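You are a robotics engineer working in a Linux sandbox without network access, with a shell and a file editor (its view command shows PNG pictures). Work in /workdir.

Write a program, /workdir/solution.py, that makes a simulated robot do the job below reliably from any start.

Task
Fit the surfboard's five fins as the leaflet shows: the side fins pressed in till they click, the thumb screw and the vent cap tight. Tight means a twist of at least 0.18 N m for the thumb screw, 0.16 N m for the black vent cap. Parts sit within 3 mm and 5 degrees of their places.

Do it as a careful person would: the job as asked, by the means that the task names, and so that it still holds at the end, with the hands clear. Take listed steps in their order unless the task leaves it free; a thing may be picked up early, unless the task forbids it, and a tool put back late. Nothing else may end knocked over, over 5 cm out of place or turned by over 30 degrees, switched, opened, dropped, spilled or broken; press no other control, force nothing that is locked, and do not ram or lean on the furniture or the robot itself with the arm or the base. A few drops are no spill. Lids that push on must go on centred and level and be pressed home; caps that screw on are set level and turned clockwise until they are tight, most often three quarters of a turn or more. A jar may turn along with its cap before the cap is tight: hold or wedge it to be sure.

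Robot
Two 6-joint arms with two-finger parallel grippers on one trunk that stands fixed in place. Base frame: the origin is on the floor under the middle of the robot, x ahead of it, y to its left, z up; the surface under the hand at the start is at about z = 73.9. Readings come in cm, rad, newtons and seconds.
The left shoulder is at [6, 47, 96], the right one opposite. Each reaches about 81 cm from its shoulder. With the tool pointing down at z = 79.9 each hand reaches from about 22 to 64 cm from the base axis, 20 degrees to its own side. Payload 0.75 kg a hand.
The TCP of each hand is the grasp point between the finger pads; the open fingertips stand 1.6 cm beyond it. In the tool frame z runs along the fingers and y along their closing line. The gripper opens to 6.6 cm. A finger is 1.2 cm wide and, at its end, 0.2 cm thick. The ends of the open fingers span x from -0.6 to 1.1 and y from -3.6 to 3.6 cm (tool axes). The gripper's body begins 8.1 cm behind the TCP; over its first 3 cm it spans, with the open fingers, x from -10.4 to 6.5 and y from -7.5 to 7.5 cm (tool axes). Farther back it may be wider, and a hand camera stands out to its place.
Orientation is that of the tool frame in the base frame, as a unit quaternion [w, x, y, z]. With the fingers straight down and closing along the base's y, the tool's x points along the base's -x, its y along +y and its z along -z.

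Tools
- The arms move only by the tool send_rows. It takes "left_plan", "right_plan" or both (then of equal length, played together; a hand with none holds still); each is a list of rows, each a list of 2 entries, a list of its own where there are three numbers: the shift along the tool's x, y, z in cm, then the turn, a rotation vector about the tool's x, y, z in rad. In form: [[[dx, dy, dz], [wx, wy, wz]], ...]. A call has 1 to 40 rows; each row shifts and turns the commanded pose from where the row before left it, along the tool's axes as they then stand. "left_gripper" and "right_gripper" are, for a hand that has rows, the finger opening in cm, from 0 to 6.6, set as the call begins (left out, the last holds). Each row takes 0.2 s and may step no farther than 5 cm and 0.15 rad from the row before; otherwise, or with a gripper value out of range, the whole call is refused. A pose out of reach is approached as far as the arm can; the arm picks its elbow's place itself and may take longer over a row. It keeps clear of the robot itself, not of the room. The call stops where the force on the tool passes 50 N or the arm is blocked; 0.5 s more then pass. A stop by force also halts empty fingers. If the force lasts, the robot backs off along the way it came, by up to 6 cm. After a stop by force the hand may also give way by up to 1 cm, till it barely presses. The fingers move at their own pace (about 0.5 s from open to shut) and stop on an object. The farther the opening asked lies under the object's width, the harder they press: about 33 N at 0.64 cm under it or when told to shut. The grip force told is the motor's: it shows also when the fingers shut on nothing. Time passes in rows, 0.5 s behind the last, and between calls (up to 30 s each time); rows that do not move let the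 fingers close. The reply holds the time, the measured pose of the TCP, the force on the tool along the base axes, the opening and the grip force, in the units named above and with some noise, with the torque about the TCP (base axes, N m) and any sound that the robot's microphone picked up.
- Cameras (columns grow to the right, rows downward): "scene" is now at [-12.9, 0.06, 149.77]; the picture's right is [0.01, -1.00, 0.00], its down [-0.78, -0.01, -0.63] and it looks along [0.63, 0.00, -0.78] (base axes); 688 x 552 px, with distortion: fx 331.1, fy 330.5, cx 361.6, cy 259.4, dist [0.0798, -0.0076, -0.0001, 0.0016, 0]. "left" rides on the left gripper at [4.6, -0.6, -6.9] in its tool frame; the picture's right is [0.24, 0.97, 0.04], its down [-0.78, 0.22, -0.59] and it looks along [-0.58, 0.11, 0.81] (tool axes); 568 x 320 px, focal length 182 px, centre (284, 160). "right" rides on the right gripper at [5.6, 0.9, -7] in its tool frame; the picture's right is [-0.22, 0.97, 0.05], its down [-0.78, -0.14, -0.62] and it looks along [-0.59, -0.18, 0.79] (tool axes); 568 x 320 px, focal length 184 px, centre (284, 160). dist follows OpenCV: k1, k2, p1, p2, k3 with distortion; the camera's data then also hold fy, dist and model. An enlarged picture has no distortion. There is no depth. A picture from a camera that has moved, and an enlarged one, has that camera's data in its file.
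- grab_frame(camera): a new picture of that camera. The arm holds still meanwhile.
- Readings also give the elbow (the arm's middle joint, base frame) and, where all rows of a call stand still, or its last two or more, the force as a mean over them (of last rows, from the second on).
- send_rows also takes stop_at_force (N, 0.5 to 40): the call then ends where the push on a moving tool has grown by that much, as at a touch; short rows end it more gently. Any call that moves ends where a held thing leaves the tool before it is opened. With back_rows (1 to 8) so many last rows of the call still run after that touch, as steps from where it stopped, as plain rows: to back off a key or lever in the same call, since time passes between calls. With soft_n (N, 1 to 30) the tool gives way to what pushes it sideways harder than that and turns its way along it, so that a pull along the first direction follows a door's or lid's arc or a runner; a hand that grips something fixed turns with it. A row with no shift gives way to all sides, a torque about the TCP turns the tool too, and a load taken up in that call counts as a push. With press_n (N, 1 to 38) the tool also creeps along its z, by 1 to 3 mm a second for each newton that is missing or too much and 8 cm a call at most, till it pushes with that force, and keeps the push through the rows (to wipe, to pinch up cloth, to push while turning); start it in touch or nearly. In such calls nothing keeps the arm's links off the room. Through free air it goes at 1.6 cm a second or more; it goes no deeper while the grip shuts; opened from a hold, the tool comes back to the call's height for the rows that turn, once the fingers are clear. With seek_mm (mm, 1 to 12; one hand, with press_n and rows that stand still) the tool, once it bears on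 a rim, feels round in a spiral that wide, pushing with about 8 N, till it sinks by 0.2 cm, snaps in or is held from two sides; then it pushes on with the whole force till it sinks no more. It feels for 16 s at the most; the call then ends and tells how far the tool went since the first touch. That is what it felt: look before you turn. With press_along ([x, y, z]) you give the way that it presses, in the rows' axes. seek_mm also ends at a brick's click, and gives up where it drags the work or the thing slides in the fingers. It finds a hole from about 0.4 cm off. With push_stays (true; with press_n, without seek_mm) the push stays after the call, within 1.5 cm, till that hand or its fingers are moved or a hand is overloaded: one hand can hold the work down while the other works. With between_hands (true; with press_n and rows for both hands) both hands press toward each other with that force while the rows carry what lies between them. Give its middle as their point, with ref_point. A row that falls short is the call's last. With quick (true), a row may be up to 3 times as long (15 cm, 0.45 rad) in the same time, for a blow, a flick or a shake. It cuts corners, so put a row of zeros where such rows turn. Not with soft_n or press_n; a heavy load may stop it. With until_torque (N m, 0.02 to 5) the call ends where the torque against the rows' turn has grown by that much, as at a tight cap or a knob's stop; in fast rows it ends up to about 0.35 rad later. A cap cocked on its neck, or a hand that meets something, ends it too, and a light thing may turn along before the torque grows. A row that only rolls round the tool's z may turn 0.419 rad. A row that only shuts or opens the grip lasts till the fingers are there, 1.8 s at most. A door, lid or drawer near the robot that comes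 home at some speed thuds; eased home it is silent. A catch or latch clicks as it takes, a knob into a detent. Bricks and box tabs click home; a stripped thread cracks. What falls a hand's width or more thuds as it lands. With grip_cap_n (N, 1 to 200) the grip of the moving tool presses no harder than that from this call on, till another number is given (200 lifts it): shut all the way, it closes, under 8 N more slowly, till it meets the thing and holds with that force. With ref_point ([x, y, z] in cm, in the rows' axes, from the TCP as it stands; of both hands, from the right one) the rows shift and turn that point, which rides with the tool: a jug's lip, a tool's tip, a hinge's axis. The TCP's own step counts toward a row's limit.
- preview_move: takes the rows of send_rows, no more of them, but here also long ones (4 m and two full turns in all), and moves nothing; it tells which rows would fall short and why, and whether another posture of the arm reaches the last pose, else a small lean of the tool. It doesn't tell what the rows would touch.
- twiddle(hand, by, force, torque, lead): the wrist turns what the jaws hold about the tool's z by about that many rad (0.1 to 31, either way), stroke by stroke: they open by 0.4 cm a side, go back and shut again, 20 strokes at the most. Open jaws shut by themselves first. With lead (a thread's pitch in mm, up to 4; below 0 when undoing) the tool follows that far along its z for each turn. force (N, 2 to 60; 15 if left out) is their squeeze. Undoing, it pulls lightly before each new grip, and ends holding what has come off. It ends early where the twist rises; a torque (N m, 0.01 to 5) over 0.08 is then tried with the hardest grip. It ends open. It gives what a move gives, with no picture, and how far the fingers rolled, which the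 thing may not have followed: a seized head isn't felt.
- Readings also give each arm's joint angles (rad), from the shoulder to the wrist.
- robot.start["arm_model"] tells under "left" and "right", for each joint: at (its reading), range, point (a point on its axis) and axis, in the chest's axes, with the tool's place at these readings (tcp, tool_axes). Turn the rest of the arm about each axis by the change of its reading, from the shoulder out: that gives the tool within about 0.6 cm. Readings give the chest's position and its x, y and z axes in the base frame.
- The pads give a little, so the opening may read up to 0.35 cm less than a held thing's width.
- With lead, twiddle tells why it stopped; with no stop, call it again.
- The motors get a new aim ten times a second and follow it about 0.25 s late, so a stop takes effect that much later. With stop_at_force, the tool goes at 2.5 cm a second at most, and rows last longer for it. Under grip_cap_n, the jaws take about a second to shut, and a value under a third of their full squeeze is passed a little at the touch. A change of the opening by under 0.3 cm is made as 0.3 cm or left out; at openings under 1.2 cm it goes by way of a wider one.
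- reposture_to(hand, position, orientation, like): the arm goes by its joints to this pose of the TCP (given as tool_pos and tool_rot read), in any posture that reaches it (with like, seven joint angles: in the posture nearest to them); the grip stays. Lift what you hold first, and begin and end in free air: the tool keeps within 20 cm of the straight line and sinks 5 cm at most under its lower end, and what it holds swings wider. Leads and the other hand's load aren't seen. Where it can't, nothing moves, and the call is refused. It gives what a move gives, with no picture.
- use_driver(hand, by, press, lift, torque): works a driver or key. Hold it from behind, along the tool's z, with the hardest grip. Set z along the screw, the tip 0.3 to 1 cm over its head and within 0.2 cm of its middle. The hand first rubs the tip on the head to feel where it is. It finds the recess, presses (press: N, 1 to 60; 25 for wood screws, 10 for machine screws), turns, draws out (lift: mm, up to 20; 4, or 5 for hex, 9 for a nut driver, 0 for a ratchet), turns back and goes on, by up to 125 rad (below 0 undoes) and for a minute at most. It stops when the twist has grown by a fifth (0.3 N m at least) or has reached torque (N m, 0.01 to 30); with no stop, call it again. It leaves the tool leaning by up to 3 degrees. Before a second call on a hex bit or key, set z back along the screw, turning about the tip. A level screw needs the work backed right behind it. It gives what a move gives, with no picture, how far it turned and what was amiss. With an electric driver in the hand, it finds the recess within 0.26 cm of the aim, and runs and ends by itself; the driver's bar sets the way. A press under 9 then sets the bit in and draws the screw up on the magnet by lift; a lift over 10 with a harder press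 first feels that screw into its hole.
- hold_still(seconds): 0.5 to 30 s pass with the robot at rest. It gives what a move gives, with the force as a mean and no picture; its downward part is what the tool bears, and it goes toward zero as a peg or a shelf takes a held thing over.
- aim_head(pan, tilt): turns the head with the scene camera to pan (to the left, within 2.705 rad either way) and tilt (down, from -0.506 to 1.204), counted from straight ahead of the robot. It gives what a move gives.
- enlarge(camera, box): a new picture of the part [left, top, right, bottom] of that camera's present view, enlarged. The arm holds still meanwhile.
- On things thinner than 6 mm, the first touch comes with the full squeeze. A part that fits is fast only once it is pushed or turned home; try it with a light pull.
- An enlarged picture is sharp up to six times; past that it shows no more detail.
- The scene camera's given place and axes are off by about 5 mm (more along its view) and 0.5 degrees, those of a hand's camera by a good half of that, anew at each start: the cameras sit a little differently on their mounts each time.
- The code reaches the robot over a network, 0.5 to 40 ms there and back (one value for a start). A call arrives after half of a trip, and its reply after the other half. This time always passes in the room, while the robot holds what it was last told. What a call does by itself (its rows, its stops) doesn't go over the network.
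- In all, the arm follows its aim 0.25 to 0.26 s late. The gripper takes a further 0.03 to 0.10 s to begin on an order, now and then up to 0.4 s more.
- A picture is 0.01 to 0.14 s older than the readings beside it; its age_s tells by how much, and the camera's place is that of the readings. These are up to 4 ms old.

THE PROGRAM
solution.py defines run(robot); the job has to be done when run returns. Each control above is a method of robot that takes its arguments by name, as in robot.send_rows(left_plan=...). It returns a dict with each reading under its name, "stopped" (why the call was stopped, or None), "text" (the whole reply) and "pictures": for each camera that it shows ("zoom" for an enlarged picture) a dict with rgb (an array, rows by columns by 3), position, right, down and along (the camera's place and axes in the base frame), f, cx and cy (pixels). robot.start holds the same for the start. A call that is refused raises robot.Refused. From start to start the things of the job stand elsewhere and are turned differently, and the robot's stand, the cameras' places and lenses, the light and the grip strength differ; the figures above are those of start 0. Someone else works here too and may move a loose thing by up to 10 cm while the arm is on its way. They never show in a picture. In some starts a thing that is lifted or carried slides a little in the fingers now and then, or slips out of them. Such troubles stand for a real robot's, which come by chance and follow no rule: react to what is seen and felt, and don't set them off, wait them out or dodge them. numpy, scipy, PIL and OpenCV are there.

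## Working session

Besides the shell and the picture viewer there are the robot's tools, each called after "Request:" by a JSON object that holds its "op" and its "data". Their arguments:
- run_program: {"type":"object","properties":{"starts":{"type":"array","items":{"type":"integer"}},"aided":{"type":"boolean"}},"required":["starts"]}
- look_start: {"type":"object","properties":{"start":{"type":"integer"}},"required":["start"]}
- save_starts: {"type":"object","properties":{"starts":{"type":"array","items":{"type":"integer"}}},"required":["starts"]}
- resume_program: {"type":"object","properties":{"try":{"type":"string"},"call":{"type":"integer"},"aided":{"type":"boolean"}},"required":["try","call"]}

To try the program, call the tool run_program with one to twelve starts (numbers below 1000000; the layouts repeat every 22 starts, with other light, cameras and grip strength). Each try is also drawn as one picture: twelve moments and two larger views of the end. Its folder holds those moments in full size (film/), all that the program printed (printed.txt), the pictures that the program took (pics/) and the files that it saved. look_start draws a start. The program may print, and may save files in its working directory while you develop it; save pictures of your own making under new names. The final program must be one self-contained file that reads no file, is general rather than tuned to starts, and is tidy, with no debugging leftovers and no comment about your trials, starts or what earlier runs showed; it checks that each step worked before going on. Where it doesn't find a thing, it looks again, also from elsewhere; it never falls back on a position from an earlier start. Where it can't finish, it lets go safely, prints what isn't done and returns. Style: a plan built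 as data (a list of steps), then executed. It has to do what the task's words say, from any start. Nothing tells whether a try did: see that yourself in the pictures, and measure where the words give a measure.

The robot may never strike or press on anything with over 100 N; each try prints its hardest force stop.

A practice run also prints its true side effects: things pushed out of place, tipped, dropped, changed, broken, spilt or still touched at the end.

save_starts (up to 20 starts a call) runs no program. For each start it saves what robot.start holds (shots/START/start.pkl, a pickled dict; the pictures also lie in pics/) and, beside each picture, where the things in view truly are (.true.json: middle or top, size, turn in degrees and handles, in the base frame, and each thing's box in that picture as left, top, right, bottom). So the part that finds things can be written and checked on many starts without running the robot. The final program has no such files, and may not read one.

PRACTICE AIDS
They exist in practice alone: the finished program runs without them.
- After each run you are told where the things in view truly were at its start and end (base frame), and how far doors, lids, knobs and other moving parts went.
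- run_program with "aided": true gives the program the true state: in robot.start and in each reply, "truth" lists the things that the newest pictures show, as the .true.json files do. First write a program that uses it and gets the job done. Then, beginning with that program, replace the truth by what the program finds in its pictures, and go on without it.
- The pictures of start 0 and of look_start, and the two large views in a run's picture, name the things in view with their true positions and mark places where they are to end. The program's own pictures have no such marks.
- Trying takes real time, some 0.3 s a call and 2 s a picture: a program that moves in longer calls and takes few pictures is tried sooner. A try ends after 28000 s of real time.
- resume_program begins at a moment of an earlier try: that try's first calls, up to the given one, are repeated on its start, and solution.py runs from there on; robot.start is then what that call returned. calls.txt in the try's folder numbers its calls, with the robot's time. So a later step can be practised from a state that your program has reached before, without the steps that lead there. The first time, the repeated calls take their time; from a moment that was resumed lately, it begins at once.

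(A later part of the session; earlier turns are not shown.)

```bash
cd /workdir && cat src/50_fins.py
```

```text
# ---------------------------------------------------------------- fins

def by_faces(grip):
    """Whether a grip, which is the hand's pose in the fin's frame, closes on the fin's faces or on its edges."""
    return abs(grip[1, 1]) > .7


def opening_for(grip):
    return 3.2 if by_faces(grip) else 4.4


def tip_grip(shape, lean=55):
    return backed(hand_pose(shape.spot(.4, .76), 180, lean), .9)


def all_grips(shape):
    """Grips on the faces from all sides, and on the edges of the tip for a fin that lies flat."""
    spots = [shape.spot(*shares) for shares in ((.4, .76), (.03, .43), (-.2, .15), (.27, .15))]
    faces = [backed(hand_pose(spot, yaw, lean), .9) for spot in spots for yaw in (0, 180) for lean in range(15, 360, 20)]
    edges = [frame(turn(side * np.pi / 2 * X), shape.spot(.55, .875))
             @ backed(hand_pose((.1 - shape.thick / 2) * Z, flip + side * 35, lean), 1.65)
             for side in (1, -1) for flip in (0, 180) for lean in (0, 12, -12, 24, -24, 36, -36)]
    return [grip for grip in faces + edges if clearance(grip, opening_for(grip), shape.points) > .25]


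def apart(held, grip):
    """The distance between the hand that holds a fin and the one that comes to take it."""
    points = gripper_points(opening_for(grip))
    return min(clearance(backed(grip, back), opening_for(grip), carry(backed(held, gone), points))
               for back, gone in ((0, 0), (3, 0), (0, 3)))


class FinWork:
    """The right hand takes a fin out of the holder and passes it to the left, which fits it."""

    ROW = [("orange", -12), ("orange", -6), ("yellow", 0), ("yellow", 6), ("red", 12)]
    HOLDER_HEIGHT = 2.6

    def __init__(self, rig):
        self.rig, self.holder, self.slid = rig, None, 0
        self.fitted, self.clicks_before = rig.fitted, 0
        self.taken = None       # the fin that has left the holder and is not home yet

    def waiting(self):
        """The fins that are not in their boxes yet, with their poses in the holder; the last is next."""
        return [(Fin(name, self.rig.size, True), frame(place=self.rig.size * y * Y))
                for name, y in self.ROW[:len(self.ROW) - len(self.fitted)]]

    def standing(self):
        """The fins that stand in the holder or in their boxes, with their poses."""
        waiting = self.waiting()[:-1 if self.taken else None]
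        return [*((shape, self.holder @ seat) for shape, seat in waiting),
                *((shape, self.rig.seat(box)) for box, shape in self.fitted.items())]

    def obstacles(self):
        """Points all over the fins and their holder."""
        top = self.rig.size * grid((-7.5, -15), (7.5, 15), 0, 1.5).reshape(-1, 3)
        return np.concatenate([carry(self.holder, top), *(carry(pose, shape.filled()) for shape, pose in self.standing())])

    def find_holder(self):
        rig = self.rig
        places = grid((22, -38), (72, 22), rig.bench + self.HOLDER_HEIGHT * rig.size, .6).reshape(-1, 3)
        turns = turn(rad(np.arange(-150, -29, 4))[:, None] * Z)
        for picture in rig.surveys(np.r_[places - 8 * X, places + 15 * Z]):
            score, holder = search(self.waiting(), [picture], places[~rig.over_board(places, -2)], turns)[0]
            if score > .15:
                self.holder = holder
                with contextlib.suppress(Missing):
                    return self.see_waiting(0)
        raise Missing("no fins are to be seen in the holder")

    def see_waiting(self, index, arm=None):
        """The pose of a waiting fin, which must stand or lean near where the holder was last seen."""
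        shape, seat = self.waiting()[index]
        body = Body(shape, self.holder @ seat, (.6, .6, .15, .04, .005, .04))
        leaning = [body.pose @ frame(turn(lean * X)) for lean in (.17, -.17)]
        pose = self.rig.measure(body, "in the holder", arm, guesses=leaning)
        self.holder = upright(np.r_[pose[:2, 3], self.holder[2, 3]], yaw_of(pose)) @ inv(seat)
        return pose

    def find_fallen(self, shape, near):
        """The pose of a fin that has got loose near that place, however it stands or lies."""
        rig, middle = self.rig, frame(place=-shape.spot(.1, .35))
        places = np.reshape([grid(near[:2] - 23, near[:2] + 23, rig.bench + z, .6) for z in np.arange(.3, 17, .6)], (-1, 3))
        angles = [(yaw, side * roll, pitch) for yaw in range(0, 360, 10) for side in (1, -1)
                  for roll in (6, 25, 45, 65, 87) for pitch in ((-8, 6, 35, 70, 100) if roll < 80 else (0,))]
        for arm in sorted(rig.arms.values(), key=lambda arm: norm(arm.shoulder - near)):
            rig.peer(arm, near)
            pictures = [rig.without_hands(rig.look(camera, places)) for camera in ("scene", arm.side)]
            for picture, (other, pose) in itertools.product(pictures, self.standing()):
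                picture.hide(carry(pose, other.points))
            shown = [sample(blurred(np.nan_to_num(shape.likeness(each.rgb), nan=.3), 6), each.project(places))
                     for each in pictures]
            likely = places[np.argsort(np.nan_to_num(shown).prod(0))[-1500:]]
            found = search([(shape, middle)], pictures, likely, Rotation.from_euler("ZXY", angles, True).as_matrix())
            try:
                return self.see_fallen(shape, arm, *(pose @ middle for _, pose in found[:8]))
            except Missing:
                continue
            finally:
                rig.park(arm)
        raise Missing(f"the {shape.title} is lost")

    def see_fallen(self, shape, arm, pose, *guesses):
        spread, least = ((1., .2), .55) if guesses else ((.3, .03), .42)
        return self.rig.measure(Body(shape, pose, spread), "where it fell", arm, (1.8, 1.2, .8, .5, .3, .15), least, guesses)

    def room(self, arm, hand, opening, obstacles):
        """The least distance (cm) from things and from the joints' ends as the hand comes up to that pose."""
        hands = [backed(hand, back) for back in (1, 3.5, 6)]
        points = np.concatenate([carry(each, gripper_points(opening)) for each in hands])
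        heights = points[:, 2] - self.rig.ground(points, .5)
        return min(30 * arm.leeway(hand, hands[-1]), heights.min(), *(clearance(each, opening, obstacles) for each in hands))

    def way_out(self, shape, pose):
        """The fin's poses out of its slot, out from under the board, and up."""
        risen = shifted(pose if tilt_of(pose) > .3 else upright(pose[:3, 3], yaw_of(pose)), (shape.depth + .7) * Z)
        ways = turn(np.arange(8)[:, None] * np.pi / 4 * Z) @ self.rig.board[:3, 0]
        for drawn in (shifted(risen, by * way) for by in itertools.count() for way in ways):
            if risen[2, 3] > self.rig.board[2, 3] or not self.rig.over_board(carry(drawn, shape.points), 1.5).any():
                return [risen, drawn, shifted(drawn, 14 * Z)]

    def pick_grip(self, shape, pose, spare):
        """The right hand's leeway and pose at the tip of a fin that stands there."""
        hands = [pose @ tip_grip(shape, lean) for lean in (55, 60, 50, 65, 45, 70, 40)]
        return max(((min(.05, self.rig.right.leeway(hand, backed(hand, 5), spare=spare)), hand) for hand in hands),
                   key=lambda choice: choice[0])

    def grasp(self, fin, arm, grip, see):
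        """Take hold of the fin; see() gives its pose once the hand is near."""
        over = self.rig.bench + (30 if self.taken else 22)
        arm.travel(backed(fin.pose @ grip, 6), over, opening_for(grip))
        for back in (5, 0):
            fin.put(see())
            arm.move(backed(fin.pose @ grip, back), 1., within=.15)
        fin.clasp(arm)
        return fin

    def grasp_waiting(self, index):
        rig = self.rig
        fin = Part(rig, Fin(self.waiting()[index][0].name, rig.size), self.see_waiting(index))
        leeway, hand = self.pick_grip(fin.shape, fin.pose, .4)
        if leeway < 0:
            raise Trouble(f"the {fin.shape.title} is out of reach")
        return self.grasp(fin, rig.right, inv(fin.pose) @ hand, lambda: self.see_waiting(index, rig.right))

    def grasp_fallen(self, fin, wanted):
        """Take a fin that has got loose with the hand and the grip that lead most easily to the wanted one."""
        fin.put(self.find_fallen(fin.shape, fin.pose[:3, 3]))
        obstacles, best = self.obstacles(), (0, None, None)
        for arm, grip in itertools.product(self.rig.arms.values(), all_grips(fin.shape)):
            hand = fin.pose @ grip
            worth = (1 if by_faces(grip) else .7 * grip[1, 2] ** 2) * (1 - .2 * hand[2, 2])
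            room = min(1, self.room(arm, hand, opening_for(grip), obstacles))
            if room * worth > best[0]:
                ease, passes = self.passes(fin.shape, arm, grip, wanted)
                best = max(best, (min(room, ease) * worth * .8 ** len(passes), arm, grip), key=lambda choice: choice[0])
        _, arm, grip = best
        if arm is None:
            raise Trouble(f"the {fin.shape.title} lies out of reach")
        return self.grasp(fin, arm, grip, lambda: self.see_fallen(fin.shape, arm, fin.pose))

    def slide_holder(self, fin, by):
        """Slide the holder along its row by a fin that stands in it."""
        way = by * self.holder[:3, 1]
        fin.arm.move(shifted(fin.arm.pose(), way), .4)
        self.holder, self.slid = shifted(self.holder, way), self.slid + by

    def draw_near(self):
        """Bring the next fin within the right hand's reach."""
        arm, (shape, _), pose = self.rig.right, self.waiting()[-1], self.see_waiting(-1)
        if self.pick_grip(shape, pose, .9)[0] < 0:
            nearer = (by for by in range(12) if self.pick_grip(shape, shifted(pose, -by * pose[:3, 1]), 2.5)[0] > 0)
            by = next(nearer, 12)
            handle = self.grasp_waiting(0)
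            self.slide_holder(handle, -by)
            handle.release(opening_for(handle.seat))
            arm.move(backed(arm.pose(), 6), 1.)
            self.rig.park(arm)
            self.find_holder()

    def pick(self, wanted):
        """Lift the next fin out of the holder, or from where it has fallen."""
        if self.taken:
            fin = self.grasp_fallen(self.taken, wanted)
        else:
            self.find_holder()
            self.draw_near()
            fin = self.grasp_waiting(-1)
            if self.slid and len(self.waiting()) == 1:
                self.slide_holder(fin, -self.slid)
        self.rig.carried = self.taken = fin
        risen, drawn, high = map(fin.hand_for, self.way_out(fin.shape, fin.pose))
        fin.arm.move(risen, .4, within=.3)
        fin.arm.move(drawn, 1.)
        fin.arm.move(fin.arm.reachable(high), 2.)
        return fin

    def see_held(self, fin, viewer):
        """Measure how the fin sits in the hand; held by its faces, it can only slide and swing in the pads' plane."""
        reaches = (1.8, 1.2, .8, .5, .3, .15)
        if not by_faces(fin.seat):
            return fin.see_in_hand(viewer, (.5, .1), reaches)
        normal = fin.seat[:3, 1] * np.sign(fin.seat[1, 1])
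        fin.seat = frame(turn(np.cross(normal, Y)) @ fin.seat[:3, :3], fin.seat[:3, 3] * (1, 0, 1))
        if viewer is not fin.arm:
            return fin.see_in_hand(viewer, (.5, .1, .5, .015, .1, .015), reaches)
        self.rig.locate(viewer)
        fin.see_in_hand(None, (.5, .02, .5, .005, .1, .005), reaches)
        body = Body(fin.shape, fin.pose, (.2, .1, .2, .008, .03, .008))
        fin.put(self.rig.measure(body, "in the hand", viewer, (.2, .15, .15)), viewer)

    def passes(self, shape, arm, held, wanted):
        """The room between the hands, and the grips by which they take the fin in turn till the left has it as wanted."""
        if arm is self.rig.right and apart(held, wanted) > .3:
            return apart(held, wanted), [wanted]
        if arm is self.rig.left and norm(gap(held, wanted)[:3]) < 2 and norm(gap(held, wanted)[3:]) < .3:
            return np.inf, []
        last = [wanted] if arm is self.rig.left else [tip_grip(shape), wanted]
        choices = ((min(apart(held, grip), apart(grip, last[0])), [grip, *last]) for grip in all_grips(shape) if by_faces(grip))
        return max(choices, key=lambda choice: choice[0])

    def meeting(self, fin, grip):
        """The fin's pose between the hands, in which each comes at it from its own side."""
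        rig, obstacles = self.rig, self.obstacles()
        grips = {fin.arm: inv(fin.seat), rig.other(fin.arm): grip}
        poses = []
        for height, ahead in itertools.product((18.5, 24, 30), (0, .3, .6)):
            ways = unit(np.array([(ahead, -.57, -.82), (ahead, .82, -.57)]))
            axes = Rotation.align_vectors(ways, [grips[rig.left][:3, 2], grips[rig.right][:3, 2]])[0].as_matrix()
            middle = fin.shape.spot(0, .45)
            poses.append(frame(axes, (37, 6, rig.bench + height) + middle) @ frame(place=-middle))
        return max(poses, key=lambda pose: min(2, *(self.room(arm, pose @ each, 3, obstacles) for arm, each in grips.items())))

    def hand_over(self, fin, grip):
        rig, giver, taker = self.rig, fin.arm, self.rig.other(fin.arm)
        meeting = self.meeting(fin, grip)
        giver.move(fin.hand_for(meeting), 2.)
        taker.travel(backed(meeting @ grip, 10), rig.bench + 29, opening_for(grip))
        self.see_held(fin, taker)
        taker.move(backed(fin.pose @ grip, 6), 1., within=.2)
        taker.move(fin.pose @ grip, 1.)
        self.see_held(fin, taker)
        taker.move(fin.pose @ grip, .5, within=.12)
        opening = opening_for(fin.seat)
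        fin.clasp(taker)
        giver.grip(opening)
        giver.move(backed(giver.pose(), 7), 1.5)
        rig.park(giver)

    def lean_needed(self, pose, grip):
        """The least tilt of the fin toward the robot with which the left hand gets it to the pose."""
        for tilt in rad(np.arange(0, 25, .5)):
            hand = pose @ frame(turn(X * tilt)) @ grip
            if self.rig.left.leeway(hand, shifted(hand, 2.5 * Z)) > 0:
                break
        return tilt

    def grip_for(self, shape, box):
        grips = [backed(hand_pose(shape.spot(.03, .43), 0, lean), .9) for lean in (35, 30, 40, 45, 50)]
        return min(grips, key=lambda grip: self.lean_needed(self.rig.seat(box), grip))

    def mouth(self, fin, box):
        """The pose in which the held fin's tab meets its slot."""
        seat = self.rig.seat(box)
        return seat @ frame(turn(X * self.lean_needed(seat, inv(fin.seat)))) @ frame(place=fin.shape.depth * Z)

    def set_in(self, fin, box):
        """Bring the tab over its slot and feel it in; if one end catches, try again nearer the other."""
        rig, arm, along = self.rig, self.rig.left, 0
        hand = fin.hand_for(self.mouth(fin, box))
        arm.travel(shifted(hand, 2 * Z), hand[2, 3] + 15 * rig.size)
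        self.see_held(fin, arm)
        for spread in (.2, .3, .4):
            arm.move(fin.hand_for(shifted(self.mouth(fin, box), .9 * Z)), .5, within=.12)
            self.see_held(fin, arm)
            mouth = self.mouth(fin, box) @ frame(place=along * X)
            arm.move(fin.hand_for(shifted(mouth, .3 * Z)), .5, within=.08)
            if fin.feel_in(mouth, .45, spread):
                fin.sink(mouth, fin.shape.depth + .2)
                self.see_held(fin, arm)
                _, beside, _, _, pitch, _ = gap(frame(), inv(mouth) @ fin.pose)
                if self.clicked or (abs(beside) < .25 and abs(pitch) < rad(3) and fin.depth(mouth) > .4):
                    return mouth
                along += np.clip(3 * pitch, -.15, .15)
            fin.lift_off(mouth, .9)
        raise Trouble(f"the {fin.shape.title} does not go into its box")

    @property
    def clicked(self):
        return self.rig.link.clicks > self.clicks_before

    def let_stand(self, fin, box):
        """Let go of the fin in its slot; one that leans is nudged upright with the open fingers."""
        arm, seat = self.rig.left, self.rig.seat(box)
        hand, leans = arm.pose(), tilt_of(fin.pose) > .03
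        between = carry(shifted(seat, (fin.pose - seat)[2, 3] * Z) @ inv(fin.seat), Z)
        opening = opening_for(fin.seat)
        fin.release(1.7)
        if leans:
            turns = (turn(seat[:3, 0] * more) @ hand[:3, :3] for more in rad(np.arange(0, 15, .5)))
            goals = (frame(axes, between - axes[:, 2]) for axes in turns)
            arm.move(next((goal for goal in goals if arm.leeway(goal) > 0), hand), .2, within=.12)
        arm.grip(opening)
        back = np.cross(seat[:3, 1], np.cross(seat[:3, 1], arm.pose()[:3, 2]))
        arm.move(arm.reachable(shifted(arm.pose(), 7 * back), 0), 1.)

    def insert(self, box):
        """Bring the next fin and stand it in its box."""
        rig, (shape, _) = self.rig, self.waiting()[-1]
        if rig.carried or not self.taken or not self.stands(self.misfit(shape, box)):
            wanted = self.grip_for(shape, box)
            fin = rig.carried or self.pick(wanted)
            if not by_faces(fin.seat):
                self.see_held(fin, fin.arm)
            for grip in self.passes(fin.shape, fin.arm, inv(fin.seat), wanted)[1]:
                self.hand_over(fin, grip)
            self.clicks_before = rig.link.clicks
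            mouth = self.set_in(fin, box)
            for force in (5,) if box == "centre" or tilt_of(mouth) > .03 else (5, 10, 15, 20):
                if not self.clicked:
                    fin.bear(mouth, force, .1)
            self.let_stand(fin, box)
        self.fitted[box], self.taken = shape, None

    def misfit(self, shape, box):
        """How far the fin in the box is shifted along and turned about each of its axes, or None if none is there."""
        body = Body(shape, self.rig.seat(box), (.1, .03, .5, .03, .05, .01))
        leaning = [body.pose @ frame(turn(lean * X), .4 * Z) for lean in (.15, -.15)]
        self.rig.park(self.rig.left)
        with contextlib.suppress(Missing):
            pose = self.rig.measure(body, "in its box", None, (1.2, .8, .5, .3, .15), guesses=leaning)
            return abs(gap(frame(), inv(self.rig.seat(box)) @ pose))

    @staticmethod
    def stands(misfit):
        """Whether a fin is so far in its slot that a press from above takes it home."""
        return misfit is not None and (misfit < (.5, .4, 1.1, rad(14), rad(5), rad(4))).all()

    def press_on_top(self, shape, box, forces):
        """Press the fin down with the shut fingers on its edge above the tab, till it clicks."""
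        arm, seat, spot = self.rig.left, self.rig.seat(box), shape.spot(.14, .805)
        hands = [seat @ hand_pose(spot, -90, -lean) @ frame(place=(-.3, 0, -1.65)) for lean in range(40)]
        hand = max(hands, key=lambda each: min(.08, arm.leeway(each, shifted(each, 3 * Z))))
        arm.travel(shifted(hand, 3 * Z), hand[2, 3] + 5, 0)
        arm.move(shifted(hand, .9 * Z), .5, within=.08)
        for force in (0, 0, 1, 2, *forces):
            if not self.clicked and arm.reading("contact_force")[2] < 38:
                arm.bear([shifted(hand, (arm.pose()[2, 3] - hand[2, 3] - .2) * Z)], force, carry(seat, spot))
        arm.relax()
        arm.move(shifted(hand, 3 * Z), 1.)

    def press_home(self, box, clicks):
        """Make sure that the fin is all the way in and, if its box has a catch, that this has clicked."""
        if box not in self.fitted:
            self.insert(box)
        shape = self.fitted[box]
        for presses in range(3):
            misfit = self.misfit(shape, box)
            if not self.stands(misfit):
                break
            if norm(misfit[:3]) < .3 and norm(misfit[3:]) < rad(4) and (self.clicked or presses == 2 or not clicks):
                return
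            if presses < 2:
                self.clicks_before = self.rig.link.clicks
                self.press_on_top(shape, box, range(5, 36 if clicks else 16, 5))
        del self.fitted[box]
        self.taken = Part(self.rig, Fin(shape.name, shape.size), self.rig.seat(box))
        raise Trouble(f"the {shape.title} is not home")
```

```bash
cd /workdir && cat src/10_geom.py src/20_arm.py
```

```text
import contextlib
import itertools

import cv2
import numpy as np
from scipy.optimize import least_squares
from scipy.spatial.transform import Rotation

inv, norm, rad = np.linalg.inv, np.linalg.norm, np.radians
X, Y, Z = np.eye(3)


class Trouble(Exception):
    """A step did not work."""


class Missing(Trouble):
    """A thing is not where it was looked for."""


# ---------------------------------------------------------------- geometry

def turn(vector):
    return Rotation.from_rotvec(vector).as_matrix()


def frame(axes=np.eye(3), place=(0, 0, 0)):
    pose = np.eye(4)
    pose[:3, :3], pose[:3, 3] = axes, place
    return pose


def carry(pose, points):
    return np.asarray(points, float) @ pose[:3, :3].T + pose[:3, 3]


def shifted(pose, by):
    return frame(pose[:3, :3], pose[:3, 3] + by)


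def nudged(pose, by):
    """The pose shifted by by[:3] and turned about its own origin by by[3:]."""
    return frame(turn(by[3:]) @ pose[:3, :3], pose[:3, 3] + by[:3])


def gap(start, goal):
    """The nudge that takes start to goal."""
    spin = Rotation.from_matrix(goal[:3, :3] @ start[:3, :3].T).as_rotvec()
    return np.r_[goal[:3, 3] - start[:3, 3], spin]


def unit(vectors):
    return vectors / (norm(vectors, axis=-1, keepdims=True) + 1e-12)


def upright(place, yaw):
    return frame(turn(Z * yaw), place)


def yaw_of(pose):
    return np.arctan2(pose[1, 0], pose[0, 0])


def tilt_of(pose):
    return np.arccos(np.clip(pose[2, 2], -1, 1))


def hand_pose(place, yaw=0, lean=0, side=0):
    """Fingers down with the tool's x along yaw, then leant toward its x and y (degrees)."""
    down = np.diag([1., -1, -1])
    return frame(turn(Z * rad(yaw)) @ down @ turn(Y * rad(lean)) @ turn(-X * rad(side)), place)


def backed(pose, by):
    """The hand's pose drawn back along its fingers."""
    return shifted(pose, -by * pose[:3, 2])


# ---------------------------------------------------------------- the arms

def about(axis, angle):
    c, s = np.cos(angle), np.sin(angle)
    i, j = (axis + 1) % 3, (axis + 2) % 3
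    axes = np.eye(3)
    axes[i, i], axes[i, j], axes[j, i], axes[j, j] = c, -s, s, c
    return axes


def gripper_lofts(opening):
    """Fingers, rail, body, camera mount and camera, each between two sections: x from, x to, y from, y to, z."""
    half = opening / 2
    finger = np.array([(-.25, .9, half - .03, half + .2, 1.7), (-2.8, 2.5, half + .5, half + 2.8, -4.6),
                       (-2.2, 2.6, half + .5, half + 2.8, -7.3)])
    other = finger[:, [0, 1, 3, 2, 4]] * (1, 1, -1, -1, 1)
    return np.array([finger[:2], other[:2], finger[1:], other[1:],
                     [(-2, 2, -7.5, 7.5, -7.3), (-2.5, 2.5, -7.5, 7.5, -10.3)],
                     [(-4, 3, -3, 3, -8.3), (-3.3, 3.3, -3.3, 3.3, -26)],
                     [(-10.4, -9, -2.2, 2.2, -9), (-11.4, -4, -2.2, 2.2, -12.5)],
                     [(4.5, 6.5, -2, 2, -6.8), (2, 6.5, -2, 2, -9.4)]])


def corners(loft):
    return np.array([(x, y, z) for x0, x1, y0, y1, z in np.linspace(*loft, 3) for x in (x0, x1) for y in (y0, y1)])


def gripper_points(opening):
    """Points all over the gripper."""
    return np.array([(x, y, z) for loft in gripper_lofts(opening) for x0, x1, y0, y1, z in np.linspace(*loft, 4)
                     for x in np.linspace(x0, x1, 3) for y in np.linspace(y0, y1, 3)])


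def clearance(hand, opening, points):
    """The distance from the gripper at that pose to the nearest point; below 0 where one is inside."""
    points, least = carry(inv(hand), points), np.inf
    for front, back in gripper_lofts(opening):
        x0, x1, y0, y1 = (np.interp(points[:, 2], (back[4], front[4]), ends) for ends in zip(back[:4], front[:4]))
        beyond = np.array([np.maximum(low - values, values - high)
                           for values, low, high in zip(points.T, (x0, y0, back[4]), (x1, y1, front[4]))])
        least = min(least, (norm(np.maximum(beyond, 0), axis=0) + np.minimum(beyond.max(0), 0)).min())
    return least


class Arm:
    """Kinematics, calibration and motion of one arm. Poses are true ones unless called read."""

    JOINTS = [0, 1, 3, 4, 5, 6]
    PLAY = np.array([3, 13, 9, 4.5, 4, 3]) * 1e-3     # a command leads its joint by this
    END_MARGIN = np.array([.1, .075, .24, .12, .1, .12])
    STIFFNESS = np.array([230, 250, 230, 80, 100, 20])  # N m for each rad
    STILL = [[0, 0, 0], [0, 0, 0]]

    def __init__(self, link, side):
        self.link, self.side = link, side
        model = link.robot.start["arm_model"][side]
        chest = np.array(link.robot.start["chest position"])
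        points = np.array(model["point"])[self.JOINTS] + chest
        upper = points[2] - points[1]
        self.shoulder, self.sign = points[1], np.sign(model["axis"][0][2])
        self.upper, self.fore = norm(upper), norm(points[4] - points[2])
        self.hand = norm(model["tcp"] + chest - points[4])
        outward = about(2, self.sign * model["at"][0]) @ X
        self.crook = np.arctan2(upper @ outward, upper[2]) - model["at"][1]
        low, high = np.array(model["range"])[self.JOINTS].T
        self.low, self.high = low + self.END_MARGIN, high - self.END_MARGIN
        self.low[1] = -.7               # farther back the upper arm meets the robot's stand
        self.offset, self.flex = np.zeros(6), np.zeros(6)
        self.eye = inv(self.read_pose()) @ Picture(side, link.robot.start["pictures"][side]).pose
        self.local = np.zeros(6)        # what the last look near here found amiss
        self.command = self.joints()    # the commanded joint angles, which lead the read ones
        self.load = np.zeros(6)         # the part of that lead which presses on something
        self.play = self.PLAY           # as learnt so far
        self.slid = np.zeros(6)         # the way in which each joint last moved slowly

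    def reading(self, name):
        return self.link.state[f"{self.side}_{name}"]

    def read_pose(self):
        w, x, y, z = self.reading("tool_rot")
        return frame(Rotation.from_quat([x, y, z, w]).as_matrix(), self.reading("tool_pos"))

    def joints(self):
        pose = self.read_pose()
        angles = np.array(self.reading("joint angles"))[self.JOINTS]
        weights = np.repeat([1 / .02, 1 / .0006], 3)
        slope = self.jacobian(angles) * weights[:, None]
        miss = gap(self.forward(angles), pose) * weights
        return angles + np.linalg.solve(slope.T @ slope + np.eye(6) / .001 ** 2, slope.T @ miss)

    def chain(self, q):
        """The tool's pose, and a point and the direction of each joint's axis."""
        waist = about(2, self.sign * q[0])
        fore = waist @ about(1, q[1] + q[2])
        rolled = fore @ about(2, self.sign * q[3])
        hand = rolled @ about(1, q[4]) @ about(2, self.sign * q[5])
        elbow = self.shoulder + waist @ about(1, q[1] + self.crook) @ Z * self.upper
        wrist = elbow + fore[:, 2] * self.fore
        points = np.array([self.shoulder, self.shoulder, elbow, wrist, wrist, wrist])
        axes = np.array([self.sign * Z, waist[:, 1], waist[:, 1], self.sign * fore[:, 2],
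                         rolled[:, 1], self.sign * hand[:, 2]])
        return frame(hand, wrist + hand[:, 2] * self.hand), points, axes

    def forward(self, q):
        return self.chain(q)[0]

    def jacobian(self, q):
        tool, points, axes = self.chain(q)
        return np.r_[np.cross(axes, tool[:3, 3] - points).T, axes.T]

    def weight_torques(self, q):
        """Rough torques (N m) that the links' weight puts on the joints."""
        tool, points, axes = self.chain(q)
        shoulder, elbow, wrist = points[1:4]
        middles = np.array([.3 * shoulder + .7 * elbow, .37 * elbow + .63 * wrist,
                            .48 * wrist + .52 * tool[:3, 3] - tool[:3, 0]])
        borne = np.array([[1, 1, 1]] * 2 + [[0, 1, 1]] + [[0, 0, 1]] * 3) * [.8, .73, .72]
        moments = borne @ middles - borne.sum(1)[:, None] * points
        return .0981 * (moments[:, 0] * axes[:, 1] - moments[:, 1] * axes[:, 0])

    def inverse(self, pose):
        """Joint angles for a pose, elbow up; a pose beyond reach gives the stretched arm."""
        wrist = pose[:3, 3] - pose[:3, 2] * self.hand - self.shoulder
        heading = np.arctan2(wrist[1], wrist[0])
        cosine = (wrist @ wrist - self.upper ** 2 - self.fore ** 2) / (2 * self.upper * self.fore)
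        bend = np.arccos(np.clip(cosine, -1, 1))
        slope = np.arctan2(norm(wrist[:2]), wrist[2]) - np.arctan2(
            self.fore * np.sin(bend), self.upper + self.fore * np.cos(bend))
        rest = (about(2, heading) @ about(1, slope + bend)).T @ pose[:3, :3]
        return np.array([self.sign * heading, slope - self.crook, bend + self.crook,
                         self.sign * np.arctan2(rest[1, 2], rest[0, 2]),
                         np.arccos(np.clip(rest[2, 2], -1, 1)),
                         self.sign * np.arctan2(rest[2, 1], -rest[2, 0])])

    def hidden(self, q):
        """By how much the joints truly stand beyond their readings."""
        return self.offset + self.flex * self.weight_torques(q)

    def pose(self):
        q = self.joints()
        return nudged(self.forward(q + self.hidden(q)), self.local)

    def joints_for(self, pose):
        q = self.inverse(nudged(pose, -self.local))
        return q - self.hidden(q)

    def outward(self, pose):
        return unit((pose[:3, 3] - self.hand * pose[:3, 2] - self.shoulder) * [1, 1, 0])

    def leeway(self, *poses, spare=.5):
        """The least angle left to any joint's end at the poses, moved spare cm outward; below 0 is out of reach."""
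        q = np.array([self.joints_for(shifted(pose, spare * self.outward(pose))) for pose in poses])
        return min((q - self.low).min(), (self.high - q).min(), q[:, 4].min() - .15)

    def reachable(self, pose, leeway=.05, spare=.5, most=25.):
        """The pose, drawn toward the shoulder as far as is needed to reach it."""
        nearer = (shifted(pose, -by * self.outward(pose)) for by in most * np.linspace(0, 1, 30) ** 2)
        return next((each for each in nearer if self.leeway(each, spare=spare) > leeway), pose)

    def line_to(self, start, goal, count=40):
        """The joint angles along a straight line, or None if the arm cannot follow it."""
        way = gap(start, goal)
        path = np.array([self.joints_for(nudged(start, way * share)) for share in np.linspace(0, 1, count)])
        allowed = np.clip(path, self.low, self.high)
        beyond = abs(path - allowed).max(1)
        if beyond.max() < max(beyond[0], beyond[-1]) + .01 and abs(np.diff(path, axis=0)).max() < 1:
            return allowed

    def path_to(self, goal, step):
        """Joint angles row by row, easing in and out: along a straight line if the arm can follow one."""
        path = self.line_to(self.pose(), goal)
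        if path is None:
            path = np.linspace(self.joints(), np.clip(self.joints_for(goal), self.low, self.high), 10)
        ways = np.array([gap(*pair) for pair in itertools.pairwise(map(self.forward, path))])
        efforts = norm(ways[:, :3], axis=1), 28 * norm(ways[:, 3:], axis=1), 14 * abs(np.diff(path, axis=0)).max(1)
        lengths = np.r_[0, np.cumsum(np.max(efforts, 0) + 1e-9)] / step
        rows = np.arange(1, np.ceil(lengths[-1] + 2 * min(1, lengths[-1] / 3)) + 1)
        pace = np.minimum(np.minimum(rows, rows[::-1]), 3)
        return np.array([np.interp(lengths[-1] * np.cumsum(pace) / pace.sum(), lengths, q) for q in path.T]).T

    def drive(self, commands, grip=None, **options):
        """Send rows that take the commanded joint angles through commands; tell whether all ran."""
        commands = [self.command, *np.clip(commands, self.low - .01, self.high + .01)]
        rows = []
        for before, after in itertools.pairwise(map(self.forward, commands)):
            way = gap(before, after)
            count = int(max(norm(way[:3]) / 4.8, norm(way[3:]) / .145)) + 1
            for k in range(count):
                axes = nudged(before, way * k / count)[:3, :3]
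                rows.append((way.reshape(2, 3) @ axes / count).tolist())
        if grip is not None:
            options[f"{self.side}_gripper"] = float(grip)
        for k in range(0, len(rows), 40):
            reply = self.link.act("send_rows", **{f"{self.side}_plan": rows[k:k + 40]}, **options)
            stopped = reply["stopped"] or ""
            if stopped or "out of reach" in reply["text"]:
                self.command, self.load = self.joints(), np.zeros(6)
                if "left the tool" in stopped:
                    raise Trouble(f"something has slipped out of the {self.side} hand")
                if stopped and "torque" not in stopped:
                    raise Trouble(f"the {self.side} arm has met something")
                return False
        self.command = commands[-1]
        return True

    def follow(self, path, grip=None, load=None):
        """Take the read joint angles through path, leading each joint by what its friction needs.

        load is a further lead that makes the tool press. In free air a joint that has moved
        slowly is taken to lead by just its play, and one that has turned back tells that play."""
        first, free = self.joints(), load is None and not self.load.any()
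        lead = self.command - first if free else np.clip(self.command - first - self.load, -self.play, self.play)
        path = [*path, *[path[-1]] * (0 if free else 3 - len(path))]
        loads = np.linspace(self.load, np.zeros(6) if load is None else load, 4)
        commands, ways = [], np.zeros(6)
        for k, (before, q) in enumerate(itertools.pairwise([first, *path])):
            way = np.sign(q - before) * (abs(q - before) * len(path) > .0008)
            lead = np.where(way, way * np.clip(way * lead, self.play, 1.5 * self.play), lead)
            ways = np.where(way, way, ways)
            commands.append(q + lead + loads[min(k + 1, 3)])
        self.load = loads[-1]
        done = self.drive(commands, grip)
        last = self.joints()
        moved, lead = last - first, self.command - last
        slid = ways * (done & free & (ways * moved > .001) & (abs(moved).max() < .04 * len(path)))
        learnt = self.play + .15 * (slid * self.slid < 0) * (slid * lead - self.play)
        self.play = np.clip(learnt, self.PLAY / 3, self.PLAY * 3)
        self.slid = np.where(abs(moved) > .001, slid, self.slid)
        lead = np.where(slid, (lead + slid * self.play) / 2, lead)
        self.command = last + (np.clip(lead, -self.play, self.play) if free and abs(moved).max() > .1 else lead)
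        return done

    def move(self, goal, step=3., grip=None, within=None):
        """Move through free air; with within (cm), correct till the tool is that close."""
        goal = self.reachable(goal, 0, 0, 1.5)
        done = self.follow(self.path_to(goal, step), grip)
        for _ in range(5 if within else 0):
            miss = gap(self.pose(), goal)
            if not done or max(norm(miss[:3]), 6 * norm(miss[3:])) < within:
                break
            done = self.move(goal, .5)
        return done

    def travel(self, goal, over, grip=None, step=3.):
        """Go to goal by way of that height."""
        for pose in (self.pose(), goal):
            if pose[2, 3] < over - 1:
                self.move(self.reachable(shifted(pose, Z * (over - pose[2, 3])), 0), step)
        self.local = np.zeros(6)
        return self.move(goal, min(step, 2.), grip)

    def bear(self, goals, force, point):
        """Move through the poses while bearing down with that force at the point."""
        q = self.joints()
        q += self.hidden(q)
        wrench = np.r_[-Z, np.cross(point - self.forward(q)[:3, 3], -Z)] * force / 100
        path = np.clip([self.joints_for(goal) for goal in goals], self.low, self.high)
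        return self.follow(path, load=self.jacobian(q).T @ wrench / self.STIFFNESS)

    def roll_to(self, angle, pivot, step=.14, rest=0, **options):
        """Turn the last joint to the angle, round a point given in the tool frame, then rest for some rows."""
        start, middle = self.command, carry(self.forward(self.command), pivot)
        rolled = np.linspace(start, np.r_[start[:5], angle], int(abs(angle - start[5]) / step) + 2)[1:]
        commands = [self.inverse(shifted(pose, middle - carry(pose, pivot))) for pose in map(self.forward, rolled)]
        return self.drive(commands + commands[-1:] * rest, **options)

    def relax(self, force=0):
        """Stop pressing, all but that force downward."""
        q, self.load = self.joints(), np.zeros(6)
        self.drive(np.linspace(self.command, q - force / 100 * self.jacobian(q)[2] / self.STIFFNESS, 4)[1:])

    def grip(self, width):
        """Set the opening and tell what it comes to."""
        self.link.act("send_rows", **{f"{self.side}_plan": [self.STILL] * 4,
                                      f"{self.side}_gripper": float(width)})
        return self.reading("width")


class Link:
    """The robot, its newest readings and the number of clicks it has heard."""

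    def __init__(self, robot):
        self.robot, self.state, self.clicks = robot, dict(robot.start), 0

    def call(self, control, **arguments):
        try:
            reply = getattr(self.robot, control)(**arguments)
        except self.robot.Refused as refusal:
            raise Trouble(f"{control} was refused: {refusal}") from refusal
        self.clicks += "snap" in reply["text"] or "click" in reply["text"]
        return reply

    def act(self, control, **arguments):
        reply = self.call(control, **arguments)
        self.state.update(reply)
        return reply

    def picture(self, camera, box=None):
        if box is None:
            return Picture(camera, self.call("grab_frame", camera=camera)["pictures"][camera])
        return Picture(camera, self.call("enlarge", camera=camera, box=box)["pictures"]["zoom"])
```

```bash
cd /workdir && cat src/40_rig.py src/45_part.py
```

```text
# ---------------------------------------------------------------- calibration

BENCH_HEIGHT = 73.9


class Rig:
    """Both arms and the head camera, calibrated against the boxes of the strapped-down board."""

    # Stations from which a hand looks at the board: the place from the centre box, yaw, lean, side.
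    STATIONS = {
        "left": [((-8, 12, 19), 180, 0, 0), ((-3, 15, 18), 130, 10, 0), ((0, 17, 17), 90, 0, 0),
                 ((-6, 14, 17), 180, 5, -30), ((-3, 12, 15), -130, 20, 0), ((-2, 14, 18), -90, 15, 0),
                 ((2, 18, 14), -90, 55, 0), ((6, 18, 13), -90, 35, -15), ((-7, 14, 11), -90, 35, 0)],
        "right": [((-15, -21, 22), -135, 0, 0), ((-11, -17, 21), -90, -10, 0), ((-9, -18, 23), 180, 0, 25),
                  ((-8, -16, 24), 135, 45, 15), ((-6, -13, 25), 90, 75, 0), ((-3, -12, 22), 90, 55, 0),
                  ((-7, -14, 24), 80, 62, -15)]}

    def __init__(self, robot):
        self.link = Link(robot)
        self.left, self.right = Arm(self.link, "left"), Arm(self.link, "right")
        self.arms = {"left": self.left, "right": self.right}
        self.views = {side: Picture(side, robot.start["pictures"][side]) for side in self.arms}
        self.told_eyes = {side: arm.eye for side, arm in self.arms.items()}
        self.size, self.board, self.head = 1., None, None
        self.sightings, self.errors = [], np.zeros(47)
        self.carried = None     # the part that a hand is taking somewhere
        self.fitted = {}        # the fins' shapes, by the box that they stand in

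    def look(self, camera, points=None, most=6.):
        """A picture, enlarged round the points if any, with the camera's calibrated pose."""
        pose = self.head if camera == "scene" else self.arms[camera].pose() @ self.arms[camera].eye
        self.views[camera].pose = pose
        picture = self.link.picture(camera, None if points is None else self.views[camera].box_round(points, most))
        picture.pose = pose
        return picture

    def without_hands(self, picture):
        """The picture with the grippers' fingers blanked; for the head camera, all their parts."""
        for side, arm in self.arms.items():
            for loft in gripper_lofts(arm.reading("width"))[:4 if side == picture.camera else None]:
                if picture.camera in ("scene", side):
                    picture.hide(carry(arm.pose(), corners(loft)))
        return picture

    def landmarks(self):
        return [Body(Boxes(self.size), self.board), *(Body(shape, self.seat(box)) for box, shape in self.fitted.items())]

    def locate(self, arm):
        """Correct the pose of a hand over the board by what its camera shows of that."""
        arm.local = np.zeros(6)
        picture = self.without_hands(self.look(arm.side))
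        fit_outlines([picture], self.landmarks(), (1.5, 1, .6, .3, .15), {arm.side: (.25, .01)})
        arm.local = gap(arm.pose(), picture.pose @ inv(arm.eye))

    def measure(self, body, where, arm=None, reaches=(.8, .5, .3, .15), least=.42, guesses=()):
        """Fit the body to new pictures of the head and the arm; give its pose and correct the arm's.

        If it fits badly where it is expected, the guesses are tried as its poses too."""
        points = carry(body.pose, body.shape.points)
        pictures = [self.look("scene", np.r_[points + 1.5, points - 1.5])]
        if arm:
            pictures.append(self.without_hands(self.look(arm.side)))
        eye, fits = pictures[-1].pose, []
        for guess in (body.pose, *guesses):
            body.pose, body.expected, pictures[-1].pose = guess, guess, eye
            fit_outlines(pictures, [body, *self.landmarks()], reaches, arm and {arm.side: (.15, .004)})
            shares = list(body.seen.values())
            fits.append((np.mean(shares) + .1 * (not fits), max(shares), body.pose, pictures[-1].pose))
            if max(shares) > .72:
                break
        _, seen, pose, eye = max(fits, key=lambda fit: fit[0])
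        if seen < least:
            raise Missing(f"the {body.shape.title} is not to be seen {where}")
        if arm:
            arm.local = arm.local + gap(arm.pose(), eye @ inv(arm.eye))
        return pose

    def park(self, arm):
        """Take the hand up and out of the head camera's view of the work."""
        arm.travel(hand_pose(arm.shoulder + [24, 6, 12], 180), BENCH_HEIGHT + 29)

    def peer(self, arm, place):
        """Hold the hand high up so that its camera looks at the place."""
        way = (place - arm.shoulder)[:2]
        slant = np.clip(1.2 * (norm(way) - 38), 0, 42)
        sight = hand_pose(np.r_[place[:2], self.bench + 6], np.degrees(np.arctan2(-way[1], -way[0])), -slant)
        arm.move(arm.reachable(backed(sight, 24 / np.cos(rad(slant))) @ frame(turn(rad(10) * Y))), grip=6.6)

    def surveys(self, points):
        """A picture of the points from the head and, if more is asked for, one from the right hand."""
        yield self.without_hands(self.look("scene", points))
        self.peer(self.right, points.mean(0))
        picture = self.without_hands(self.look("right"))
        self.park(self.right)
        yield picture

    def other(self, arm):
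        return self.left if arm is self.right else self.right

    def draw_back(self):
        """Take each hand that carries nothing off the work."""
        if self.carried and not self.carried.is_in(self.carried.arm):
            self.carried.put(self.carried.pose)
            self.carried = None
        for arm in self.arms.values():
            arm.relax()
            if not self.carried or self.carried.arm is not arm:
                if arm.reading("width") > .3:
                    arm.grip(min(6.6, arm.reading("width") + 1.3))
                arm.move(arm.reachable(backed(arm.pose(), 5), 0), 1.)
                self.park(arm)

    def find_board(self):
        for arm in self.arms.values():
            self.park(arm)
        for pan, tilt in ((.1, .85), (.4, .8), (-.2, .8)):
            self.link.act("aim_head", pan=pan, tilt=tilt)
            view = self.views["scene"] = self.link.picture("scene")
            self.head = view.told
            self.size, self.board = self.search_board(view)
            boxes = Boxes(self.size)
            picture = self.look("scene", carry(self.board, 1.15 * boxes.points + X))
            board = Body(boxes, self.board, (2, 2, 4, .01, .01, .1))
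            fit_outlines([picture], [board], (1, .7, .4, .2))
            if board.seen["scene"] > .6:
                self.sight("scene", [picture], board.pose)
                self.first_board, self.first_size = self.board, self.size
                return self.adjust()
        raise Trouble("the board's fin boxes are not to be seen")

    @staticmethod
    def search_board(view, cell=.35):
        """Match the boxes' pattern against the dark marks in a view from above."""
        plan = grid((15, -25), (90, 80), BENCH_HEIGHT + Boxes.HEIGHT, cell)
        green = np.nan_to_num(sample(view.rgb, view.project(plan))[..., 1])
        dark = cv2.morphologyEx(green, cv2.MORPH_BLACKHAT, np.ones((13, 13)))
        span = np.arange(-66, 67) * cell
        offsets = np.stack(np.broadcast_arrays(span[:, None], span, 0.), -1)
        best = (-1,)
        for size, yaw in itertools.product(np.arange(.86, 1.15, .025), rad(np.arange(-120, -59, 2))):
            spots = offsets @ turn(Z * yaw) / size - 9 * X
            pattern = sum((abs(spots[..., 0] - x) < length / 2) & (abs(spots[..., 1] - y) < width / 2)
                          for x, y, length, width in Boxes.PLACES.values())
            _, score, _, (column, row) = cv2.minMaxLoc(
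                cv2.matchTemplate(dark, pattern.astype(np.float32), cv2.TM_CCOEFF_NORMED))
            if score > best[0]:
                best = score, size, upright(plan[row + 66, column + 66], yaw) @ frame(place=9 * size * X)
        return best[1:]

    def sight(self, camera, pictures, board_pose):
        """Note where the pictures put their camera against the board, if they show enough of it."""
        board = Body(Boxes(self.size), board_pose)
        fit_outlines(pictures, [board], (1, .8, .5), {camera: (1, .05)})
        eye = fit_outlines(pictures, [board], (.4, .25, .12), {camera: (3, .1)})[camera]
        if board.seen[camera] < .3:
            return False
        pose = inv(board_pose) @ eye.pose
        pose[:3, 3] /= self.size
        doubt = eye.doubt + np.diag(np.repeat([.04, .002], 3) ** 2) * (camera in self.arms)
        joints = self.arms[camera].joints() if camera in self.arms else None
        self.sightings.append((camera, joints, pose, np.linalg.cholesky(inv(doubt)).T))
        return True

    def adjust(self):
        """Fit the board's pose and size and the errors of cameras and joints to all sightings."""
        per_arm = np.r_[.015, .015, .015, .05, .05, .05, 1e-5, .001, .002, .015, .015, 1e-5, [.2] * 3, [.003] * 3]
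        spread = np.r_[5, 5, 5, .2, .1, .3, .3, .5, [.005] * 3, per_arm, per_arm]

        def take(errors):
            values = errors * spread
            self.board = nudged(self.first_board, np.r_[values[:3], 0, 0, values[3]])
            self.size = self.first_size * (1 + values[4])
            self.head = self.views["scene"].told @ nudged(frame(), values[5:11])
            for (side, arm), own in zip(self.arms.items(), values[11:].reshape(2, 3, 6)):
                arm.offset, arm.flex, arm.eye = own[0], own[1], nudged(self.told_eyes[side], own[2])

        def misfit(errors):
            take(errors)
            misses = [errors, [(self.bench - BENCH_HEIGHT) / .8]]
            for camera, joints, pose, weights in self.sightings:
                arm = self.arms.get(camera)
                expected = arm.forward(joints + arm.hidden(joints)) @ arm.eye if arm else self.head
                miss = weights @ gap(expected, self.board @ frame(pose[:3, :3], pose[:3, 3] * self.size))
                misses.append(miss / (1 + miss @ miss / 25) ** .3)
            return np.concatenate(misses)

        self.errors = least_squares(misfit, self.errors, ftol=1e-4, max_nfev=25).x
        take(self.errors)

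    @property
    def bench(self):
        return self.board[2, 3] - Boxes.HEIGHT * self.size

    def seat(self, name):
        """The pose of a box's mouth."""
        return self.board @ frame(place=self.size * np.r_[Boxes.PLACES[name][:2], 0])

    def over_board(self, points, margin=0.):
        """Which points lie over or under the board, widened by the margin."""
        x, y, _ = carry(inv(self.board), points).T
        return abs(y) - margin < self.size * np.interp((x - margin) / self.size, *np.transpose(Boxes.HALF_WIDTHS), right=-99)

    def ground(self, points, margin=0.):
        """The height of the board or the bench at each of the points."""
        return np.where(self.over_board(points, margin), self.board[2, 3], self.bench)

    def calibrate(self, side):
        """Look at the board from several stations and learn how the arm's readings are off."""
        arm, count = self.arms[side], 0
        for place, *angles in self.STATIONS[side]:
            pose = arm.reachable(hand_pose(self.board[:3, 3] + place, *angles), .1)
            if arm.leeway(pose) < .05:
                continue
            arm.move(pose, grip=6.6)
            if self.sight_board(arm):
                count += 1
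                if count in (1, 3):
                    self.adjust()
        if count < 4:
            raise Trouble(f"the {side} hand's camera does not find the board")
        self.adjust()
        self.park(arm)

    def sight_board(self, arm):
        boxes, picture = Boxes(self.size), self.without_hands(self.look(arm.side))
        swings = rad(list(itertools.product(np.arange(-11, 11.1, 1), np.arange(-11, 11.1, 1), np.arange(-8, 9, 2))))
        turned = np.tile(np.eye(4), (len(swings), 1, 1))
        turned[:, :3, :3] = turn(swings)
        best = turned[boxes.contrast(picture, turned @ inv(picture.pose) @ self.board).argmax()]
        seeming = carry(picture.pose @ best @ inv(picture.pose) @ self.board, 1.1 * boxes.points + X)
        pictures, box = [picture], picture.box_round(seeming)
        if box[2] - box[0] < .6 * picture.size[0]:
            pictures.append(self.without_hands(self.look(arm.side, seeming)))
        for each in pictures:
            each.pose = each.pose @ inv(best)
        return self.sight(arm.side, pictures, self.board)


# ---------------------------------------------------------------- handling

class Part:
    """A loose thing: where it stands, or where it sits in the hand that holds it."""

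    def __init__(self, rig, shape, pose):
        self.rig, self.shape, self.arm, self.seat = rig, shape, None, pose

    @property
    def pose(self):
        return self.arm.pose() @ self.seat if self.arm else self.seat

    def put(self, pose, arm=None):
        self.arm, self.seat = arm, inv(arm.pose()) @ pose if arm else pose

    def hand_for(self, pose):
        """Where the hand has to be for the part to have that pose."""
        return pose @ inv(self.seat)

    def is_in(self, arm):
        return arm.reading("width") > .6 * self.shape.thick

    def check_hold(self, arm):
        if not self.is_in(arm):
            raise Trouble(f"the {arm.side} hand does not hold the {self.shape.title}")

    def see_in_hand(self, viewer, spread, reaches, least=.42):
        """Measure how the part sits in the fingers, in which it may have slid or swung."""
        self.check_hold(self.arm)
        pads = backed(self.arm.pose(), -1)
        slides = [*itertools.product((0, reaches[0], -reaches[0]), (0, reaches[0], -reaches[0]), (0, .2, -.2)),
                  *((0, 0, way * swing) for swing in np.arange(.4, 1.7, .2) for way in (1, -1))]
        guesses = [pads @ frame(turn(swing * Y), (x, 0, z)) @ inv(pads) @ self.pose for x, z, swing in slides]
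        body = Body(self.shape, self.pose, spread)
        self.put(self.rig.measure(body, "in the hand", viewer, reaches, least, guesses[1:]), self.arm)

    def clasp(self, arm):
        pose = self.pose
        arm.grip(0)
        self.check_hold(arm)
        self.put(pose, arm)

    def release(self, opening):
        arm, self.rig.carried = self.arm, None
        self.put(self.pose)
        arm.relax()
        arm.grip(opening)

    def depth(self, mouth):
        """How far the part is below the pose in which it just meets its hole."""
        return mouth[2, 3] - self.pose[2, 3]

    def bear(self, mouth, force, deeper, aside=(0, 0)):
        goal = shifted(mouth, np.r_[aside, -self.depth(mouth) - deeper])
        self.arm.bear([self.hand_for(goal)], force, mouth[:3, 3] - self.shape.depth * Z)
        self.check_hold(self.arm)

    def sink(self, mouth, enough, aside=(0, 0)):
        """Lower the part lightly till it rests on something; tell whether it has sunk enough first."""
        force = 0
        for _ in range(16):
            before = self.depth(mouth)
            self.bear(mouth, force, .25, aside)
            if self.depth(mouth) > enough:
                return True
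            if self.depth(mouth) < before + .08:
                force += 2.5
                if force > 5 or self.arm.reading("contact_force")[2] > 5:
                    break
        return False

    def feel_in(self, mouth, enough, spread):
        """Lower the part into its hole; where it meets the rim, try again beside that."""
        angles = 2.4 * np.arange(8)
        for aside in spread * np.linspace(0, 1, 8)[:, None] * np.c_[np.cos(angles), np.sin(angles)]:
            self.arm.move(self.hand_for(shifted(mouth, np.r_[aside, -self.depth(mouth)])), .3, within=.07)
            if self.sink(mouth, enough, aside):
                return True
            self.bear(mouth, 0, -.25, aside)
        return False

    def lift_off(self, mouth, height):
        self.arm.relax()
        self.arm.move(shifted(self.arm.pose(), (self.depth(mouth) + height) * Z), .4)

    def set_down(self, place):
        """Lower the part onto the surface at that place, and let go."""
        goal = frame(self.pose[:3, :3], place + self.shape.depth * Z)
        self.arm.travel(self.arm.reachable(self.hand_for(shifted(goal, 2 * Z))), place[2] + 18)
        self.sink(frame(goal[:3, :3], np.r_[self.pose[:2, 3], goal[2, 3]]), 1.5)
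        self.release(min(6.6, self.shape.thick + 2))
```

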